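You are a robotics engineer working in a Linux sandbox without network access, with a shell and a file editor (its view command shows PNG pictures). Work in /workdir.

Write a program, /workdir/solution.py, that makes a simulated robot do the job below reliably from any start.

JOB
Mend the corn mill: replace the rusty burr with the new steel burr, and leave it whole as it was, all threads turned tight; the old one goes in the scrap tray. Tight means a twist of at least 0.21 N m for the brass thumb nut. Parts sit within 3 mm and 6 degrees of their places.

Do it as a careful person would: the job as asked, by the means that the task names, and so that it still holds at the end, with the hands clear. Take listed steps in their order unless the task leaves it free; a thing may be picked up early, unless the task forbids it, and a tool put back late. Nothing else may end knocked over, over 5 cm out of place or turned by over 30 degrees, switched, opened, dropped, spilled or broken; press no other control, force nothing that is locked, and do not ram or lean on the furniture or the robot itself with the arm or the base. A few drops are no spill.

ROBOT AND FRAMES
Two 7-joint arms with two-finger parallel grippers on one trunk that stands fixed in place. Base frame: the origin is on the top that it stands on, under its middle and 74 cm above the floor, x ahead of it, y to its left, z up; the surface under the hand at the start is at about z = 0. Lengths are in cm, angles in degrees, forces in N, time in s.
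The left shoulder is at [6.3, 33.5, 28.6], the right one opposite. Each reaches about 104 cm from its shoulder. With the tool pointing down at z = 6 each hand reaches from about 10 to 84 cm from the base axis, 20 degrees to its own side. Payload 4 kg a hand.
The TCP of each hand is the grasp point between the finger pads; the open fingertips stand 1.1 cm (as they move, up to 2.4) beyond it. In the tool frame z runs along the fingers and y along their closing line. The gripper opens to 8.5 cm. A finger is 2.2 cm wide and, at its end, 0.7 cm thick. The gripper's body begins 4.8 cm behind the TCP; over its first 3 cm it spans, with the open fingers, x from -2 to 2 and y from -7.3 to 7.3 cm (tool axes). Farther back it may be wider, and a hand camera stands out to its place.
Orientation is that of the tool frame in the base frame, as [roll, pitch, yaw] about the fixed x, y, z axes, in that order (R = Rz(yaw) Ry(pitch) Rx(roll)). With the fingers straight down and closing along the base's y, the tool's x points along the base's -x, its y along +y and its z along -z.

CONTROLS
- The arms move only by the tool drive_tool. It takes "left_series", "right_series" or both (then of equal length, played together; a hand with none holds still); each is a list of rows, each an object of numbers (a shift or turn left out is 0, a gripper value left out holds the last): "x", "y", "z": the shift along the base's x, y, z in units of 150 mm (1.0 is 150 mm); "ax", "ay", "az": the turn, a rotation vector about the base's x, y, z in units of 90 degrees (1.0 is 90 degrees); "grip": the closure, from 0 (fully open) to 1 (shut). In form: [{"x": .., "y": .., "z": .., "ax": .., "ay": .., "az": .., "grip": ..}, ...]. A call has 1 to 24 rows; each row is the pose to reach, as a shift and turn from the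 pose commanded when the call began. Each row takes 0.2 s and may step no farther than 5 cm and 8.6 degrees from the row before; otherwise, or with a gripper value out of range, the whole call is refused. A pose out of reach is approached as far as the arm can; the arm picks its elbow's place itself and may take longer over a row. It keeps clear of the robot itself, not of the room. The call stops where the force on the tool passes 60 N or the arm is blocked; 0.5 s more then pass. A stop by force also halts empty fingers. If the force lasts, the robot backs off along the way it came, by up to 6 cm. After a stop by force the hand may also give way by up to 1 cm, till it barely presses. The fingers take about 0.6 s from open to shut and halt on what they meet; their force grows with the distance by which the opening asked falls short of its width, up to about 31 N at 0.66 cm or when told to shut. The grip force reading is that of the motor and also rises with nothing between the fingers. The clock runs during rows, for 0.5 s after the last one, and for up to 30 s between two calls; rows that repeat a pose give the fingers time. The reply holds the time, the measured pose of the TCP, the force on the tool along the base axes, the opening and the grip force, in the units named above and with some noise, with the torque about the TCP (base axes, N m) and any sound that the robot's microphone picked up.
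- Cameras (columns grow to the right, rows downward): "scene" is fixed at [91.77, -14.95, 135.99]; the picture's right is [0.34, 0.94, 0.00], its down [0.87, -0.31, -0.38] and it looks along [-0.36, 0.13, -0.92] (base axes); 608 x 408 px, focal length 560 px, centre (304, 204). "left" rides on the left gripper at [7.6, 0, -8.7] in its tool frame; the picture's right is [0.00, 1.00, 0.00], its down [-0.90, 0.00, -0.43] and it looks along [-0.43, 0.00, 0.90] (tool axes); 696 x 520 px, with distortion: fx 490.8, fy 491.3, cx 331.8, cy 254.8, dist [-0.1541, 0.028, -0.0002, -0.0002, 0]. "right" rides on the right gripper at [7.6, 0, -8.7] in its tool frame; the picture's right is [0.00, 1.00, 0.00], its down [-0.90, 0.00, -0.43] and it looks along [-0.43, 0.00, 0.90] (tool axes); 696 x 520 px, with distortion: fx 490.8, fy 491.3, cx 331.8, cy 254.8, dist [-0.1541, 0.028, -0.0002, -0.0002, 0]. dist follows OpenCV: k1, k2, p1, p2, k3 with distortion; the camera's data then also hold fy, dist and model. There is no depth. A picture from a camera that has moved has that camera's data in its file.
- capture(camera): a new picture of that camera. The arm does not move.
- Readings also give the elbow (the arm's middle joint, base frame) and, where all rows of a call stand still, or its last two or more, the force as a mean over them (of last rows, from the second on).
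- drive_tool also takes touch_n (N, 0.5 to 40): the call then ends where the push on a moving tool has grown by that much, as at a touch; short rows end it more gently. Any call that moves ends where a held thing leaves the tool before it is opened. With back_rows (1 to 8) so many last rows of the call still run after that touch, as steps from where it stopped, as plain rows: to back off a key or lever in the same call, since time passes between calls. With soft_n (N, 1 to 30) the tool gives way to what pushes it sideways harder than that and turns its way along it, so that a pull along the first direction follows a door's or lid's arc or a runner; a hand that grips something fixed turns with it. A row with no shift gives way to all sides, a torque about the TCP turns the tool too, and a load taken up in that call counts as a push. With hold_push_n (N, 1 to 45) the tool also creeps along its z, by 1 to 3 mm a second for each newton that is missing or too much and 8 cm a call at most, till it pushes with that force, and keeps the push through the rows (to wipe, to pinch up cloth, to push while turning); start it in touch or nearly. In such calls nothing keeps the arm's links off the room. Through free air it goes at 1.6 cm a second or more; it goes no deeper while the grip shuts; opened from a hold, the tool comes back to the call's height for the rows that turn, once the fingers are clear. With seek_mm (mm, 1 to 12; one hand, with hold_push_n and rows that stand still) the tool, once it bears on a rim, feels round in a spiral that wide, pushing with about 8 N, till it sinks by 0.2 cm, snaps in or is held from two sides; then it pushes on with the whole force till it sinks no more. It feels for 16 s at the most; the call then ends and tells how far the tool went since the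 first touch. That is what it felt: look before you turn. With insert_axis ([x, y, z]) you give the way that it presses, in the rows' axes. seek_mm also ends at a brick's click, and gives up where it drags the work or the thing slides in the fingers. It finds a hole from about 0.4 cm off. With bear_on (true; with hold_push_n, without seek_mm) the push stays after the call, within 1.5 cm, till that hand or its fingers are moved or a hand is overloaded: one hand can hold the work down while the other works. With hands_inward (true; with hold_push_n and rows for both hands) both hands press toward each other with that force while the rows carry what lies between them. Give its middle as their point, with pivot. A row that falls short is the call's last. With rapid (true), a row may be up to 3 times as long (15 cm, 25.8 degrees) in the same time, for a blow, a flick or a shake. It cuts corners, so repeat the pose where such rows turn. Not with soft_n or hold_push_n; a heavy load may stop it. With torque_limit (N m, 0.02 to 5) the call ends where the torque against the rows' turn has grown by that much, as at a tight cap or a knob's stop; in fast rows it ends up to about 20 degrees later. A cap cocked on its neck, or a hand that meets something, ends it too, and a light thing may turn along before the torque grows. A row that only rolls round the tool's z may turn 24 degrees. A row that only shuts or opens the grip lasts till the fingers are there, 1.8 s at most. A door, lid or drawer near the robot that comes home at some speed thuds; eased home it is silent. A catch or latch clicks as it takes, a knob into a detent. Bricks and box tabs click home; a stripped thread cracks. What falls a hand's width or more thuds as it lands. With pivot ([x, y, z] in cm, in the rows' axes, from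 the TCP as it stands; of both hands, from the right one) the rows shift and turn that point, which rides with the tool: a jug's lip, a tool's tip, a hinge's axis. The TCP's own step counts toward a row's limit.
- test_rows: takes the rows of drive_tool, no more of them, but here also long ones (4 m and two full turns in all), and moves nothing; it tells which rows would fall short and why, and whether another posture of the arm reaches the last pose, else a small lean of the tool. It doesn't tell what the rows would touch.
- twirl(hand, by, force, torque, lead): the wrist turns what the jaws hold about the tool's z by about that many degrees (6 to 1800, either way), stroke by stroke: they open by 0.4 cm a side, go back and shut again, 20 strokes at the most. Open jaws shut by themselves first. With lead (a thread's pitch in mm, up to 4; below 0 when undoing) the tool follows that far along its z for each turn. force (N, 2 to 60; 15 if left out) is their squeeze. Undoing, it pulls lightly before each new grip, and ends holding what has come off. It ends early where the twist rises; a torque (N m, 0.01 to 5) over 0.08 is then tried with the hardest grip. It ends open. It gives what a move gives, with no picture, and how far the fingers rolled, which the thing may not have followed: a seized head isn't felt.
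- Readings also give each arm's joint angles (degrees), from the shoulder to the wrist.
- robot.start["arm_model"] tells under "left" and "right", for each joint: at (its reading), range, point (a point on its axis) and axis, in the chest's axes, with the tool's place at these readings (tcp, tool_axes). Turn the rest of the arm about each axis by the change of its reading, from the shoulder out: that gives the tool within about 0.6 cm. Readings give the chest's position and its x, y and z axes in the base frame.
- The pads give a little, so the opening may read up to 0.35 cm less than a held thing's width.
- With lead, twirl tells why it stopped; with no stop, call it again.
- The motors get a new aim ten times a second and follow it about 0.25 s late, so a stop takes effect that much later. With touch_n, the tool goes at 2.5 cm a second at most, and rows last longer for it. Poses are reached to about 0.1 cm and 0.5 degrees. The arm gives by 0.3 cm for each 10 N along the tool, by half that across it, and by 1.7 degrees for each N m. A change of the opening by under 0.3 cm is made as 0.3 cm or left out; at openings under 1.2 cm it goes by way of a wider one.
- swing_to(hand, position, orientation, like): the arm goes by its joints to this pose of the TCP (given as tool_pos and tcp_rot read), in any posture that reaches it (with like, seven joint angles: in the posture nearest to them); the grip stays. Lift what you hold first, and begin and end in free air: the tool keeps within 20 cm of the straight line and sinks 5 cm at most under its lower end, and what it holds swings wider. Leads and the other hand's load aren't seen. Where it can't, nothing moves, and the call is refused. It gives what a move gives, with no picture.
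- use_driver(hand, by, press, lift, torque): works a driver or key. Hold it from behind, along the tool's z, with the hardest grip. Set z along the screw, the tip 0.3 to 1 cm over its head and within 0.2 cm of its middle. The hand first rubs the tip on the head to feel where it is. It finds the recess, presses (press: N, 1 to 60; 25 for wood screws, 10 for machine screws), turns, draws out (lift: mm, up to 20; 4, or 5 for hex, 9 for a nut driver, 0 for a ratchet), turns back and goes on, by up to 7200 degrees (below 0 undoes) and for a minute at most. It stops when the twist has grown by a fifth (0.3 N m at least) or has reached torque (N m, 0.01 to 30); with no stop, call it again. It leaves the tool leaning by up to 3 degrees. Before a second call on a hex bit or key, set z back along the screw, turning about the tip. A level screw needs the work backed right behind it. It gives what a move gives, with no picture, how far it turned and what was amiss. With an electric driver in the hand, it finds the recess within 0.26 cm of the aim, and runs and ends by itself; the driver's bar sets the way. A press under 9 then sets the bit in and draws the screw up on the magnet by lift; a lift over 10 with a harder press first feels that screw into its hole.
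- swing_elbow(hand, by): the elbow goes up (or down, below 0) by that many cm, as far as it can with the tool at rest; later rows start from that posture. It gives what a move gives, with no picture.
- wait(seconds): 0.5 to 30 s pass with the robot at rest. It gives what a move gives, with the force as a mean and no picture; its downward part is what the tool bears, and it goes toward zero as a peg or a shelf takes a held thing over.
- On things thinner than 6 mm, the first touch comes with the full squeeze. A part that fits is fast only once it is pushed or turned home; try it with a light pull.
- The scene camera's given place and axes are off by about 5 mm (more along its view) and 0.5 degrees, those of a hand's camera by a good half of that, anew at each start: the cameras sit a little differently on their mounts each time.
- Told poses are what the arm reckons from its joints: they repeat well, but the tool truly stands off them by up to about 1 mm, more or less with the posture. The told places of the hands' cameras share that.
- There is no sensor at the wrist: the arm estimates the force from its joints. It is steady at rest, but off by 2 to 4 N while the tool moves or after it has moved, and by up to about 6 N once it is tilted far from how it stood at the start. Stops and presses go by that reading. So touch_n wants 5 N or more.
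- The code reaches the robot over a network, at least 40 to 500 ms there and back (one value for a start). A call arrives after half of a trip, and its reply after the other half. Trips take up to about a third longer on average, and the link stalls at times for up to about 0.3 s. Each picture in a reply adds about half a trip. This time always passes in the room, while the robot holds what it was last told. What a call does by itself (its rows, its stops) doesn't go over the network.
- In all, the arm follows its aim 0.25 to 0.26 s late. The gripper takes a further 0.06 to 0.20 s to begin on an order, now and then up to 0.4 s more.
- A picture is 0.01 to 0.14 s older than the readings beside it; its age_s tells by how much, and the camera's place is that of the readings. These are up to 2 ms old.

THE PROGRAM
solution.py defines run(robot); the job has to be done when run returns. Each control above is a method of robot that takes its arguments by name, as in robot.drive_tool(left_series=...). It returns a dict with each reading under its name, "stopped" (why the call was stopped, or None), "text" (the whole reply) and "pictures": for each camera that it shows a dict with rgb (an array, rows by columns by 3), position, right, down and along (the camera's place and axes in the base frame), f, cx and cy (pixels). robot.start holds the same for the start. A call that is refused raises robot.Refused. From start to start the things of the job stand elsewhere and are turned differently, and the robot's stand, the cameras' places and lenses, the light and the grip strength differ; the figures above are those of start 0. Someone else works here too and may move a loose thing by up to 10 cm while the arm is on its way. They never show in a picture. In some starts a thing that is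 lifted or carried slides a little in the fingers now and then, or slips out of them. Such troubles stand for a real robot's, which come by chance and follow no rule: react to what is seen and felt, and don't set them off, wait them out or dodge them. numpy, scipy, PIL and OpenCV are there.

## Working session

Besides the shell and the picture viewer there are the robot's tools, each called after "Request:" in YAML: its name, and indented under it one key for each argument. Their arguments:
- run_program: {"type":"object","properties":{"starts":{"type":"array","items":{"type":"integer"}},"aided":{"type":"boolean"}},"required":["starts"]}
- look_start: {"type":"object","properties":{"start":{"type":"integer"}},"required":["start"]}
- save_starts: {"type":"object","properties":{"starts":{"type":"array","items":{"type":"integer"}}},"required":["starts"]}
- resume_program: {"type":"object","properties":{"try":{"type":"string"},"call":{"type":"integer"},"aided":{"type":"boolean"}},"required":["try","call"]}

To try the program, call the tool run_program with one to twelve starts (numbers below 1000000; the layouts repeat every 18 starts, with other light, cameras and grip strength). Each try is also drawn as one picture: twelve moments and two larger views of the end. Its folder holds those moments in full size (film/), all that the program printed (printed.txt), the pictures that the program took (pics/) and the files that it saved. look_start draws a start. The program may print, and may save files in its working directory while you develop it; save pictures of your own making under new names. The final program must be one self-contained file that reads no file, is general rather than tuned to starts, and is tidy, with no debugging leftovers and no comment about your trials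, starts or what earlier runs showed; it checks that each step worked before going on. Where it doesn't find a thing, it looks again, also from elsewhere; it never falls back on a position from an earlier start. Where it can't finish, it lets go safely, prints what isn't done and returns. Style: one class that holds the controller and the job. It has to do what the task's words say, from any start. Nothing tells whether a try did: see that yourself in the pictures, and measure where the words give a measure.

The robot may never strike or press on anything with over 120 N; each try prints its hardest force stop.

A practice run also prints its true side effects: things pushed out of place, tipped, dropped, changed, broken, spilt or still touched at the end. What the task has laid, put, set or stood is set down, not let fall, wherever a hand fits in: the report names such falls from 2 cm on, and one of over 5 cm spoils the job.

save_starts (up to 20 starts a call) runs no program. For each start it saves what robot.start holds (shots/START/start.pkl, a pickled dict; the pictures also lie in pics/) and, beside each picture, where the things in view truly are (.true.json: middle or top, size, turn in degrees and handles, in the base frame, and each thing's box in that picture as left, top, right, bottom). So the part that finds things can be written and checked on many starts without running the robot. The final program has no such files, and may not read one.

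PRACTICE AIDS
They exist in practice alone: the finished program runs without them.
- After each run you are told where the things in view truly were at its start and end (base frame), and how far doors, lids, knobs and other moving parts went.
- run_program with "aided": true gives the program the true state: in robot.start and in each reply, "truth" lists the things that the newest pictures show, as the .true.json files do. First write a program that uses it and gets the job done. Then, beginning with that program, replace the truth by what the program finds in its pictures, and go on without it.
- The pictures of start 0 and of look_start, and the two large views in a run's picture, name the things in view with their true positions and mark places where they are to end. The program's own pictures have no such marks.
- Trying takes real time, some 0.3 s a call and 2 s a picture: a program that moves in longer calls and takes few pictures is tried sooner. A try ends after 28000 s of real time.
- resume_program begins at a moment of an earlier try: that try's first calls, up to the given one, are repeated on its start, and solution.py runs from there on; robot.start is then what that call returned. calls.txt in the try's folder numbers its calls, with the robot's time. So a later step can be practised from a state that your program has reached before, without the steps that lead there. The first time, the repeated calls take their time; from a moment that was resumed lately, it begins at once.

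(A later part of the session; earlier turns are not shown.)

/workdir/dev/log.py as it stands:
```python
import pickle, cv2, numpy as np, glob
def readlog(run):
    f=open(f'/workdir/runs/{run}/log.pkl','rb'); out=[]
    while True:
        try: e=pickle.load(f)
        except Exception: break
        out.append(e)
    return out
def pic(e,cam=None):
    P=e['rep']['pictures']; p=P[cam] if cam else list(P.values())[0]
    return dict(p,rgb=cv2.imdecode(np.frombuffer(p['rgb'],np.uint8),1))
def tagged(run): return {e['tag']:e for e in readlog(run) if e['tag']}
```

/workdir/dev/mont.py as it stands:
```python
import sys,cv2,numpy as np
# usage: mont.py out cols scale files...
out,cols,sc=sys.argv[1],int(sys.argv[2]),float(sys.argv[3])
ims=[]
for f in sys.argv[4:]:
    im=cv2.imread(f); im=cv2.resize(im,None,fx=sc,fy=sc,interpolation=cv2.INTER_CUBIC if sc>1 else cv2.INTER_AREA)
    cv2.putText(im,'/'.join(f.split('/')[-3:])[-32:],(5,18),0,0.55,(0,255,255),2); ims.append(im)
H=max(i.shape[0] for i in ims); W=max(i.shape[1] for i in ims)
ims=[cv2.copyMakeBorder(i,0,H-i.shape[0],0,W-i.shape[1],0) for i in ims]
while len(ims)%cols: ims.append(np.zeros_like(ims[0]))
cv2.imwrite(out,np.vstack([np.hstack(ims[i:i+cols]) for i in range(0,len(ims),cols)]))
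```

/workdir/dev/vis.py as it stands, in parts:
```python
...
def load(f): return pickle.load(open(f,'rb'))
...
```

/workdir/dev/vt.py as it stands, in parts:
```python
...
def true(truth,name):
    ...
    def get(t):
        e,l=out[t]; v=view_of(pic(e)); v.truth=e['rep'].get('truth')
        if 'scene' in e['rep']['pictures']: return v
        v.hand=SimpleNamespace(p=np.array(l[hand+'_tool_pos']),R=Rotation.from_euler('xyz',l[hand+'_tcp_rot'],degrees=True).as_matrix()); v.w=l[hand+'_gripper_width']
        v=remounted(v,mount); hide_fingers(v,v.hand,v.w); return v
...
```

View /workdir/start0/pics/000_scene.png

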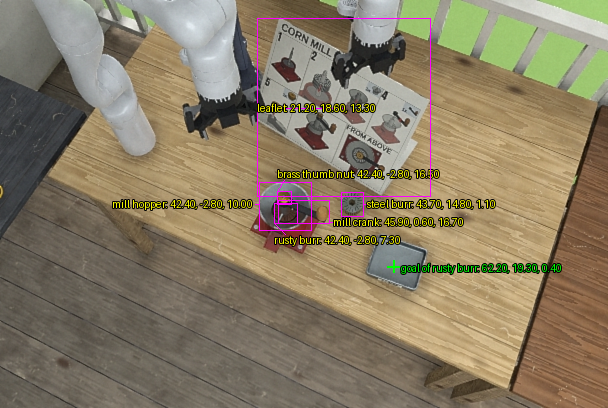

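```bash
cd /workdir && cut -c1-230 runs/009_start2/printed.txt | grep -v "TRUE" | head -150; cut -c1-200 runs/009_start10/printed.txt | tail -20
```

```text
parked [35.92, 45.33, 51.66] [94.4, -22.1, 78.8, 64.6, 24.6, 117.5, 175.4] 3.2
spot hopper [36.8 -8.4  0. ] 39 1.8
spot crank [25.5  0.1  0. ] 195 3.52
spot nut [49.5 18.4  0. ] 50 3.04
at nut     t20.1 [49.52, 4.28, 18.47, -108.8, -0.0, 0.1] F[0.6, 0.1, 0.6] Mz0.06 w4.27 g0.0 J[65, 48, 52, 70, -37, 78, -125]  
turned 300 t27.4 [49.55, 4.25, 18.56, 190.9, -0.3, 0.1] F[4.6, -2.0, 0.2] Mz0.1 w3.07 g42.5 J[13, 59, -72, 67, 55, 87, 117]  
back       t33.5 [49.51, 4.35, 18.59, -108.8, -0.1, 0.2] F[3.3, -0.9, 0.1] Mz-0.12 w3.89 g0.1 J[72, 57, 74, 70, -54, 88, -115]  
turned 600 t39.5 [49.59, 4.26, 18.68, 191.3, 0.1, 0.0] F[3.7, -1.5, 1.3] Mz-0.21 w3.07 g42.9 J[14, 56, -64, 67, 49, 84, 120]  
back       t46.1 [49.45, 4.35, 18.64, -108.7, -0.1, 0.2] F[3.0, -0.2, 0.5] Mz0.1 w3.89 g0.1 J[72, 57, 75, 70, -54, 88, -115]  
turned 900 t52.4 [49.57, 4.24, 18.85, 191.3, -0.2, 0.0] F[0.1, -2.1, 1.6] Mz-0.01 w3.07 g43.0 J[14, 56, -65, 67, 49, 84, 120]  
back       t58.5 [49.46, 4.32, 18.8, -108.6, -0.0, 0.2] F[3.9, -1.0, 0.3] Mz0.02 w3.89 g0.0 J[72, 57, 75, 70, -54, 88, -115]  
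turned 1200 t64.7 [49.58, 4.25, 18.92, 191.2, 0.1, 0.0] F[3.1, -3.5, -0.3] Mz0.02 w3.07 g42.6 J[14, 56, -64, 67, 48, 84, 121]  
back       t71.2 [49.47, 4.29, 18.88, -109.2, -0.0, 0.2] F[2.6, -0.6, -0.4] Mz0.05 w3.89 g0.0 J[72, 57, 75, 70, -54, 89, -115]  
turned 1500 t77.5 [49.55, 4.26, 18.97, 191.3, -0.2, 0.0] F[2.7, -1.3, 2.1] Mz0.01 w3.07 g42.2 J[14, 56, -65, 67, 49, 84, 120]  
back       t83.5 [49.44, 4.36, 19.01, -108.9, -0.3, 0.1] F[2.6, -0.1, 1.3] Mz-0.02 w3.89 g0.1 J[72, 57, 75, 70, -54, 89, -115]  
turned 1800 t89.8 [49.53, 4.24, 19.05, 191.3, -0.1, 0.0] F[1.9, -1.1, 1.1] Mz0.14 w3.07 g42.2 J[13, 59, -71, 67, 54, 87, 118]  
back       t95.7 [49.47, 4.34, 19.18, -109.1, -0.2, 0.2] F[1.7, -2.0, 1.2] Mz-0.13 w3.89 g0.0 J[72, 57, 75, 70, -54, 89, -115]  
turned 2100 t101.8 [49.55, 4.24, 19.2, 191.2, -0.2, 0.0] F[2.4, -1.5, -0.7] Mz-0.01 w3.07 g43.0 J[13, 58, -69, 67, 53, 86, 118]  
back       t107.9 [49.45, 4.36, 19.19, -109.1, -0.2, 0.1] F[2.1, -0.9, 0.4] Mz0.03 w3.96 g0.1 J[71, 54, 70, 70, -50, 86, -117]  
turned 2400 t113.8 [49.51, 4.27, 19.36, 191.3, -0.2, -0.1] F[0.5, -1.1, 0.6] Mz-0.2 w3.05 g43.0 J[14, 57, -68, 67, 51, 86, 119]  
lifted     t115.9 [49.46, 4.32, 22.01, 191.1, -0.2, -0.1] F[2.2, -0.1, 0.7] Mz-0.17 w3.05 g43.0 J[14, 55, -68, 64, 50, 89, 120]  
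   az nut 150 rel 100 cost 3.08 gap 1.8
over spot  t118.7 [49.49, 18.43, 4.29, 150.1, -0.0, 0.0] F[3.4, -1.2, 0.4] Mz0.01 w3.05 g43.0 J[35, 73, -53, 45, 51, 78, 80]  
down       t120.8 [49.51, 18.48, 2.83, 150.1, -0.0, 0.0] F[2.1, -1.4, 0.8] Mz0.09 w3.05 g42.6 J[35, 74, -52, 45, 51, 77, 80] stopped in row 5 (right hand): the force on the tool changed by as muc 
left       t123.0 [49.46, 18.45, 9.86, 150.1, -0.0, 0.0] F[2.4, -1.5, 0.2] Mz0.07 w4.25 g0.0 J[36, 69, -53, 42, 48, 83, 82]  
True
at crank   t128.8 [51.46, 6.29, 16.41, 225.0, 0.1, 0.0] F[2.1, 0.3, 1.5] Mz0.06 w3.17 g0.1 J[16, 62, -68, 61, 55, 86, 154]  
gripped    t129.8 [51.47, 6.27, 16.39, 225.0, 0.2, 0.0] F[2.2, -0.1, 0.9] Mz0.06 w1.61 g42.4 J[17, 62, -68, 61, 55, 86, 154]  
lifted     t131.4 [51.44, 6.24, 21.44, 225.0, 0.2, 0.0] F[2.5, 0.0, 0.8] Mz-0.28 w1.61 g42.7 J[18, 59, -70, 56, 54, 92, 156]  
over spot  t134.8 [28.1, 0.75, 3.89, 195.0, 0.1, -0.4] F[3.4, -1.1, -1.1] Mz-0.04 w1.61 g42.3 J[20, 53, -57, 113, 60, 50, 84]  
down       t136.7 [28.14, 0.81, 2.47, 195.0, -0.6, 0.1] F[3.3, -0.7, 1.8] Mz0.03 w1.61 g42.7 J[22, 54, -55, 114, 63, 49, 82] stopped in row 5 (right hand): the force on the tool changed by as muc 
left       t138.7 [28.17, 0.74, 9.55, 194.9, -0.0, -0.1] F[1.8, 0.8, -1.2] Mz-0.2 w3.24 g0.0 J[17, 48, -63, 110, 52, 56, 90]  
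   az hopper 150 rel 109 cost 10.02 gap 0.2
at hopper  t143.4 [49.48, 4.3, 13.97, 150.1, -0.0, 0.1] F[3.7, -0.5, 1.8] Mz0.25 w4.03 g0.0 J[17, 54, -52, 71, 42, 74, 82]  
gripped    t144.7 [49.49, 4.28, 14.0, 150.1, -0.0, 0.1] F[4.1, -1.4, 2.2] Mz0.25 w2.4 g42.5 J[17, 54, -52, 71, 42, 74, 82]  
lifted     t147.3 [49.47, 4.26, 26.86, 150.1, -0.0, 0.2] F[1.7, 1.3, -2.4] Mz-0.19 w2.4 g42.9 J[19, 48, -55, 57, 38, 90, 88]  
   az hopper 150 rel 111 cost 0.0 gap 6.8
over spot  t149.7 [36.75, -8.48, 9.29, 150.1, -0.0, 0.1] F[3.9, -0.6, 1.5] Mz-0.14 w2.4 g42.4 J[3, 42, -54, 113, 45, 49, 69]  
down       t151.6 [36.76, -8.41, 7.8, 150.1, -0.0, 0.2] F[4.1, -0.6, 2.3] Mz0.13 w2.4 g43.4 J[4, 43, -52, 113, 46, 48, 68] stopped in row 5 (right hand): the force on the tool changed by as muc 
left       t153.6 [36.77, -8.42, 14.88, 150.1, -0.0, 0.0] F[2.6, -0.1, 1.7] Mz-0.23 w3.96 g0.0 J[-1, 36, -59, 109, 38, 57, 75]  
   az old 130 rel 89 cost 0.13 gap 5.6
at old     t158.8 [49.84, 3.88, 9.25, 130.2, 41.8, 0.0] F[0.9, 0.3, 1.8] Mz-0.06 w6.65 g0.0 J[-4, 73, -62, 67, 18, 67, 91]  
gripped    t160.3 [49.81, 3.85, 9.24, 130.2, 41.8, 0.0] F[0.9, 0.4, 1.8] Mz-0.08 w5.57 g42.3 J[-4, 73, -62, 67, 18, 67, 91]  
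lifted     t162.9 [49.82, 3.94, 22.0, 130.2, 41.8, 0.1] F[1.8, 0.7, -2.9] Mz-0.12 w5.57 g43.0 J[-3, 63, -66, 61, 13, 79, 87]  
   az old 70 rel 29 cost 0.42 gap 7.8
over spot  t165.8 [68.0, 19.42, 7.03, 70.1, 42.0, 0.1] F[1.3, -1.7, -0.8] Mz0.28 w5.57 g42.5 J[16, 70, -38, 58, 10, 26, 40]  
down       t168.7 [68.08, 19.42, 3.42, 70.1, 42.0, 0.1] F[2.4, -1.0, 0.5] Mz0.26 w5.57 g42.4 J[16, 73, -38, 58, 11, 23, 42] stopped in row 9 (right hand): the force on the tool changed by as muc 
left       t170.8 [67.92, 19.41, 10.44, 70.1, 41.9, 0.1] F[2.4, -0.7, 1.0] Mz0.18 w6.72 g0.0 J[16, 66, -37, 58, 10, 29, 39]  
   az burr 50 rel -4 cost 23.12 gap -0.2
look       t173.7 [40.39, 12.91, 10.06, 49.9, 42.3, 0.1] F[1.4, 1.1, 1.0] Mz0.16 w7.73 g0.0 J[52, 37, -3, 122, -13, -22, 10]  
at burr    t176.3 [40.37, 13.0, 3.09, 49.9, 42.1, 0.1] F[0.9, 1.7, 1.6] Mz0.06 w6.72 g0.1 J[51, 48, -5, 122, -11, -32, 8]  
gripped    t178.0 [40.33, 12.99, 3.07, 50.0, 42.1, 0.1] F[0.5, 1.6, 2.5] Mz0.02 w5.57 g42.6 J[51, 48, -5, 122, -11, -32, 8]  
hover      t181.1 [49.67, 3.8, 21.87, 112.1, 41.9, -0.2] F[0.9, 0.0, -0.9] Mz-0.15 w5.57 g42.7 J[-14, 65, -78, 78, 26, 61, 62]  
hover2     t182.1 [49.65, 3.81, 21.06, 112.1, 42.0, -0.1] F[1.2, -0.6, -0.4] Mz-0.1 w5.57 g42.6 J[-14, 65, -78, 79, 27, 60, 63]  
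down 6.22  t188.1 [49.69, 3.78, 9.29, 112.0, 42.0, 0.0] F[0.9, 0.3, 0.5] Mz0.1 w5.57 g42.5 J[-13, 75, -72, 84, 33, 50, 66] stopped in row 21 (right hand): the force on the tool changed by as mu 
released   t190.5 [49.67, 3.77, 16.34, 112.0, 41.9, -0.1] F[0.4, 1.1, 1.8] Mz-0.25 w6.72 g0.1 J[-14, 69, -75, 82, 29, 55, 64]  
   az hopper 105 rel 66 cost 0.05 gap 8.0
look       t192.9 [36.69, -8.47, 14.77, 104.9, -0.0, -0.3] F[2.2, -0.6, 0.7] Mz-0.07 w4.99 g0.0 J[-1, 36, -59, 109, 38, 56, 29]  
at hopper  t195.7 [36.78, -8.41, 7.78, 104.9, -0.1, 0.1] F[2.2, -0.3, -0.2] Mz0.03 w4.01 g0.1 J[4, 43, -52, 113, 47, 48, 22]  
gripped    t196.9 [36.79, -8.41, 7.79, 104.9, -0.1, 0.1] F[2.4, -0.2, -0.1] Mz0.05 w2.4 g42.9 J[4, 43, -52, 113, 47, 48, 22]  
hover      t201.7 [49.48, 4.31, 26.54, -7.0, 0.2, -0.1] F[2.1, -1.4, -2.1] Mz0.18 w2.4 g43.0 J[28, 41, -28, 58, 18, 84, -59]  
hover2     t202.7 [49.51, 4.33, 25.75, -6.9, 0.3, -0.1] F[2.5, 0.0, -0.4] Mz0.14 w2.4 g42.6 J[28, 41, -28, 60, 18, 83, -59]  
down 6.20  t208.3 [49.5, 4.29, 13.99, -6.9, 0.3, 0.0] F[0.8, -1.7, 5.6] Mz0.0 w2.4 g42.8 J[27, 47, -27, 72, 21, 66, -62]  
released   t211.2 [49.43, 4.23, 20.7, -6.9, 0.3, 0.0] F[2.0, 0.6, -1.0] Mz-0.21 w3.96 g0.1 J[27, 43, -27, 66, 19, 75, -60]  
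   az crank 195 rel 138 cost 2.29 gap 2.5
look       t218.1 [28.15, 0.77, 9.52, 195.2, -0.2, -0.1] F[4.1, -0.2, 1.1] Mz-0.07 w4.25 g0.1 J[14, 54, -72, 110, 59, 64, 84]  
at crank   t220.7 [28.03, 0.83, 2.56, 195.1, -0.2, -0.1] F[2.3, -1.2, 0.4] Mz-0.03 w3.17 g0.0 J[18, 60, -65, 113, 69, 58, 77]  
gripped    t221.7 [28.03, 0.81, 2.55, 195.1, -0.1, -0.1] F[2.1, -1.4, 0.6] Mz-0.02 w1.61 g43.2 J[18, 60, -65, 113, 69, 58, 77]  
hover      t224.7 [51.52, 6.21, 21.32, 224.9, -0.0, -0.2] F[3.4, -0.2, 0.0] Mz0.03 w1.61 g42.6 J[17, 62, -76, 56, 59, 95, 154]  
hover2     t225.7 [51.39, 6.09, 20.49, 224.8, 0.1, -0.1] F[4.2, -0.6, 0.1] Mz0.14 w1.61 g42.4 J[16, 63, -77, 58, 60, 95, 153]  
down 14.03 t228.2 [51.4, 6.15, 16.54, 224.8, 0.2, -0.1] F[1.1, -0.4, 6.8] Mz0.05 w1.61 g42.6 J[15, 65, -76, 61, 61, 90, 151]  
released   t231.0 [51.31, 6.14, 23.08, 224.9, -0.0, -0.2] F[2.4, -0.4, 0.1] Mz-0.31 w3.24 g0.0 J[17, 60, -76, 54, 58, 97, 155]  
   az nut 150 rel 100 cost 3.31 gap 1.8
look       t234.1 [49.52, 18.42, 9.86, 150.0, 0.2, 0.3] F[1.0, -0.3, 0.8] Mz-0.14 w5.33 g0.1 J[35, 72, -61, 41, 56, 86, 80]  
at nut     t236.9 [49.47, 18.51, 2.88, 150.1, -0.0, 0.0] F[3.0, 0.0, 0.7] Mz0.02 w4.32 g0.0 J[34, 76, -60, 46, 58, 79, 78]  
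gripped    t238.6 [49.49, 18.47, 2.87, 150.1, -0.0, 0.0] F[2.8, -0.2, 0.9] Mz0.0 w3.05 g42.2 J[34, 76, -60, 46, 58, 79, 78]  
hover      t241.2 [49.54, 4.21, 21.64, 191.3, -0.0, 0.2] F[2.3, 0.6, -0.7] Mz0.07 w3.05 g42.3 J[13, 58, -74, 64, 55, 92, 118]  
hover2     t242.2 [49.51, 4.24, 20.92, 191.3, -0.0, 0.2] F[2.1, 0.7, -0.7] Mz-0.01 w3.05 g42.3 J[13, 59, -74, 65, 55, 91, 118]  
down 16.28 t244.2 [49.51, 4.23, 19.22, 191.2, -0.0, 0.1] F[2.3, -0.1, 1.3] Mz0.15 w3.05 g42.3 J[13, 60, -73, 66, 56, 89, 117] stopped in row 4 (right hand): the force on the tool changed by as muc 
in 0       t249.3 [49.49, 4.21, 19.12, -109.0, 0.1, 0.0] F[-0.3, -4.2, 0.1] Mz0.05 w3.0 g42.6 J[71, 56, 73, 70, -52, 88, -116]  
in 1       t259.3 [49.56, 4.19, 19.07, 142.9, 0.1, 0.0] F[2.6, -1.2, -0.2] Mz0.0 w3.0 g42.4 J[26, 45, -31, 67, 22, 74, 88] stopped in row 3 (right hand): the torque grew by the amount asked; th 
twirl      t312.4 [49.49, 4.25, 18.73, 371.0, -0.3, -0.3] F[3.2, -1.0, 1.1] Mz0.07 w4.56 g0.0 J[35, 42, -10, 68, 8, 71, -34]  ['fingers rolled: 720.0', 'strokes: 5']
None
twirl      t372.7 [49.52, 4.25, 18.49, 370.4, -0.6, -0.6] F[2.8, 1.8, -1.6] Mz0.11 w4.56 g0.1 J[38, 42, -5, 67, 4, 72, -33]  ['fingers rolled: 720.0', 'strokes: 6']
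None
twirl      t414.2 [49.48, 4.22, 18.35, 408.4, -0.9, -0.1] F[4.2, 0.5, 1.7] Mz-0.03 w4.61 g0.1 J[34, 43, -13, 67, 10, 72, 2] the twist at the wrist rose to the torque asked for ['fingers rolled: 369.0', 'strokes: 5']
the twist at the wrist rose to the torque asked for
end        t415.2 [49.48, 4.24, 25.35, 408.5, -0.8, -0.1] F[2.5, -1.6, -0.2] Mz0.05 w4.61 g0.1 J[34, 40, -13, 59, 9, 82, 2]  
parked [35.99, -46.01, 51.99] [36.7, 9.2, 77.4, 63.2, -9.8, 114.4, -143.4] 1.5
Traceback (most recent call last):
  File "solution.py", line 341, in run
    try: J.run()
         ~~~~~^^
  File "solution.py", line 287, in run
    L = T['leaflet']; c = np.array(L['centre']); u, v = unit(L['yaw']), unit(L['yaw'] + 90)
        ~^^^^^^^^^^^
KeyError: 'leaflet'
```

View /workdir/runs/009_start2/film.png

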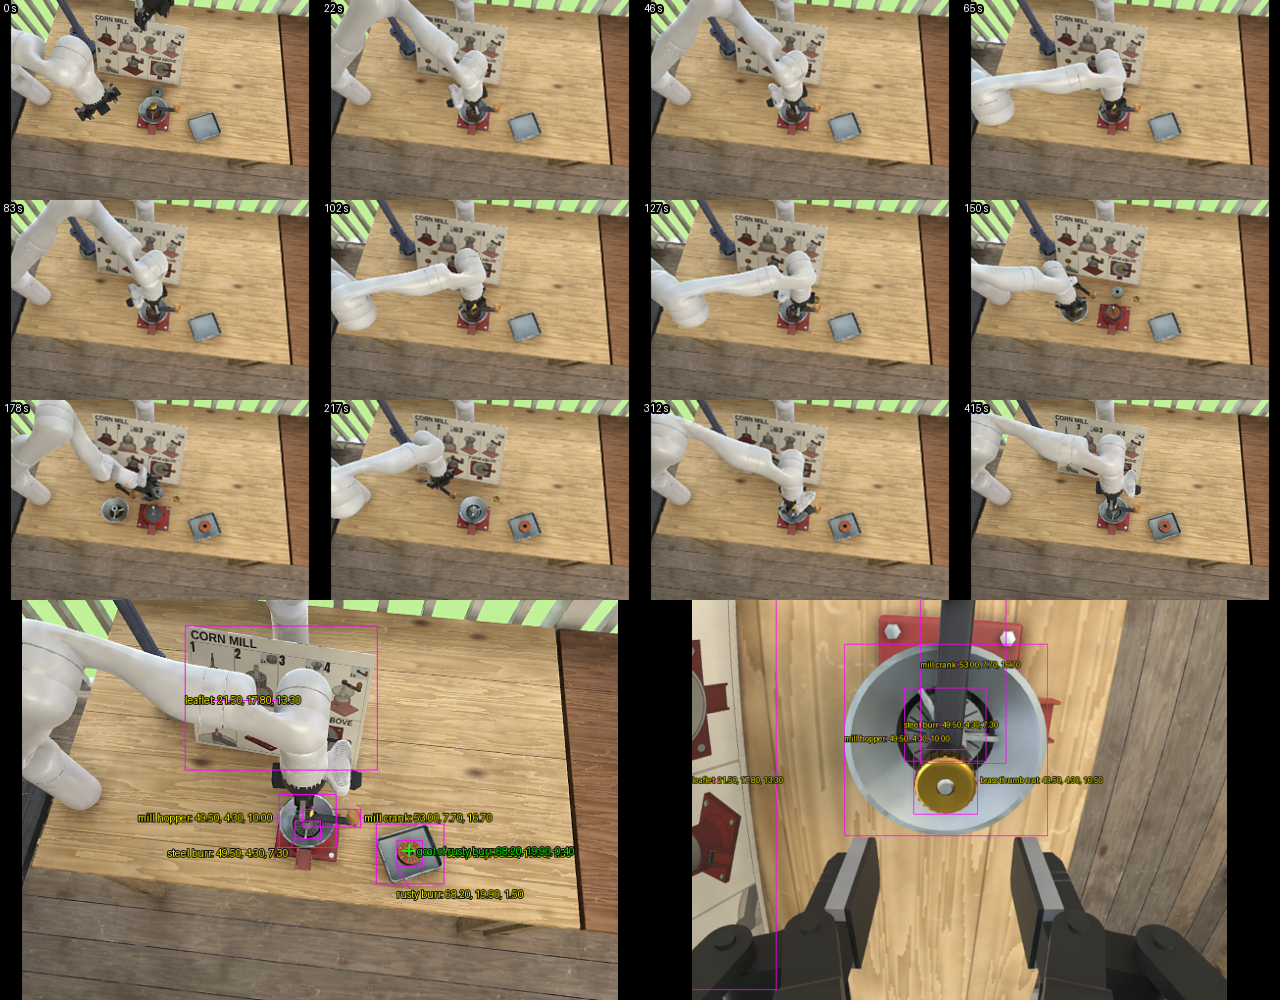

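```bash
cd /workdir/dev && cat > q1.py <<'E'
from vt import *
for s in (0,1,2,3,5,6,8,11,14):
    last=None; o=[]
    for e in readlog(f'009_start{s}'):
        r=e['rep']
        if 't' in r: last=r
        if e['tag'] in('burr_look','burr_hover','old_lifted','hopper_lifted','hopper_look','hopper_hover','nut_hover','nut_lifted') and r.get('truth'):
            n={'bur':'steel burr','old':'rusty burr','hop':'hopper','nut':'nut'}[e['tag'][:3]]; t=true(r['truth'],n)
            if t: o.append(f"{e['tag']} {(t.yaw-last['right_tcp_rot'][2])%(60 if 'burr' in n else 120):.1f} w{last['right_gripper_width']}")
        if e['name']=='test_rows' and s==2 and not globals().get('z'): z=1; print({k:v for k,v in r.items() if k!='truth'})
    print(s,' | '.join(o))
for s in (10,13,16):
    T=json.load(open(f'/workdir/shots/{s}/pics/000_scene.true.json'))['things']
    print(s,[(t['name'],t.get('centre',t.get('top')),t['yaw']) for t in T if t['name'] in('scrap','steel burr','leaflet','mill hopper')])
E
python q1.py; grep -h "test:\|SHORT\|FAILED\|LOST\|MOVED" ../runs/009_*/printed.txt | cut -c1-260
```

```text
0 nut_lifted 99.7 w3.04 | hopper_lifted 0.0 w2.48 | old_lifted 35.1 w5.56 | burr_look 11.6 w7.68
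1 nut_lifted 74.8 w3.0 | hopper_lifted 90.1 w2.6 | old_lifted 9.9 w5.53 | burr_look 6.3 w7.67 | burr_hover 6.6 w5.55 | hopper_look 74.9 w5.0 | hopper_hover 67.0 w2.4
{'stopped': None, 'text': 'every row is in reach', 'every row is in reach': '', 'pictures': {}}
2 nut_lifted 97.9 w3.05 | hopper_lifted 6.9 w2.4 | old_lifted 34.8 w5.57 | burr_look 53.1 w7.73 | burr_hover 52.9 w5.57 | hopper_look 52.1 w4.99 | hopper_hover 52.0 w2.4 | nut_hover 98.7 w3.05
3 nut_lifted 104.7 w2.99 | hopper_lifted 7.1 w2.4 | old_lifted 35.1 w5.56 | burr_look 38.0 w7.72 | burr_hover 38.2 w5.59 | hopper_look 36.9 w5.0
5 nut_lifted 76.1 w3.0 | hopper_lifted 8.2 w2.4 | old_lifted 30.2 w5.52 | burr_look 38.0 w7.68 | burr_hover 38.0 w5.59 | hopper_look 52.9 w4.99 | hopper_hover 52.7 w2.4 | nut_hover 76.0 w3.0
6 nut_lifted 75.2 w3.0 | hopper_lifted 8.1 w2.4 | old_lifted 19.7 w5.59 | burr_look 8.7 w7.73 | burr_hover 9.8 w5.52 | hopper_look 22.9 w4.97 | hopper_hover 17.7 w2.52 | nut_hover 75.1 w3.0
8 nut_lifted 74.9 w3.0 | hopper_lifted 30.1 w2.6 | old_lifted 30.0 w5.53 | burr_look 13.9 w7.68 | burr_hover 13.2 w5.57 | hopper_look 18.8 w5.0 | hopper_hover 6.5 w2.39 | nut_hover 75.0 w3.0
11 nut_lifted 75.2 w2.99 | hopper_lifted 90.1 w2.6 | old_lifted 10.0 w5.51 | burr_look 31.8 w7.67 | burr_hover 31.7 w5.51 | hopper_look 90.3 w4.99 | hopper_hover 89.9 w2.6
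14 nut_lifted 76.1 w3.01 | hopper_lifted 90.1 w2.59 | old_lifted 10.3 w5.53 | burr_look 13.6 w7.69 | burr_hover 13.8 w5.56 | hopper_look 90.0 w5.0 | hopper_hover 90.1 w2.59 | nut_hover 75.2 w3.01
10 [('steel burr', [26.2, -12.5, 1.1], -32.0), ('mill hopper', [17.0, -17.0, 10.0], 90.0), ('scrap', [14.6, 9.8, 0.4], -79.0)]
13 [('steel burr', [21.0, -2.7, 1.1], 166.0), ('mill hopper', [17.0, -17.0, 10.0], 90.0), ('scrap', [16.3, 15.7, 0.4], 77.0)]
16 [('steel burr', [24.5, 6.1, 1.1], 136.0), ('mill hopper', [17.0, -7.0, 10.0], 90.0), ('scrap', [13.1, 18.6, 0.4], 91.0)]
LOST       t209.1 [43.97, 14.53, 4.69, 120.2, 42.3, -0.4] F[-1.4, 0.0, 10.5] Mz0.19 w0.0 g21.5 J[18, 61, -26, 80, 151, -45, -69]  
FAILED lost
SHORT      t226.9 [50.11, -21.97, 18.14, 73.4, -0.0, 0.1] F[1.4, 0.8, -0.8] Mz0.02 w1.6 g33.0 J[-20, 83, -118, 94, -100, -117, 175]  
FAILED travel
SHORT      t282.1 [41.39, -22.67, 21.54, 89.1, -0.0, -0.1] F[-1.5, 1.0, -2.1] Mz0.08 w1.61 g34.0 J[-23, 78, -124, 107, -113, -117, 175]  
FAILED travel
FAILED travel
```

```bash
cd /workdir && python dev/mont.py view/b.png 2 1 shots/10/pics/000_scene.png shots/13/pics/000_scene.png shots/16/pics/000_scene.png shots/1/pics/000_scene.png; ls view
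```

```text
a.png
b.png
c.png
d.png
lefts.png
rights.png
scenes0.png
scenes1.png
```

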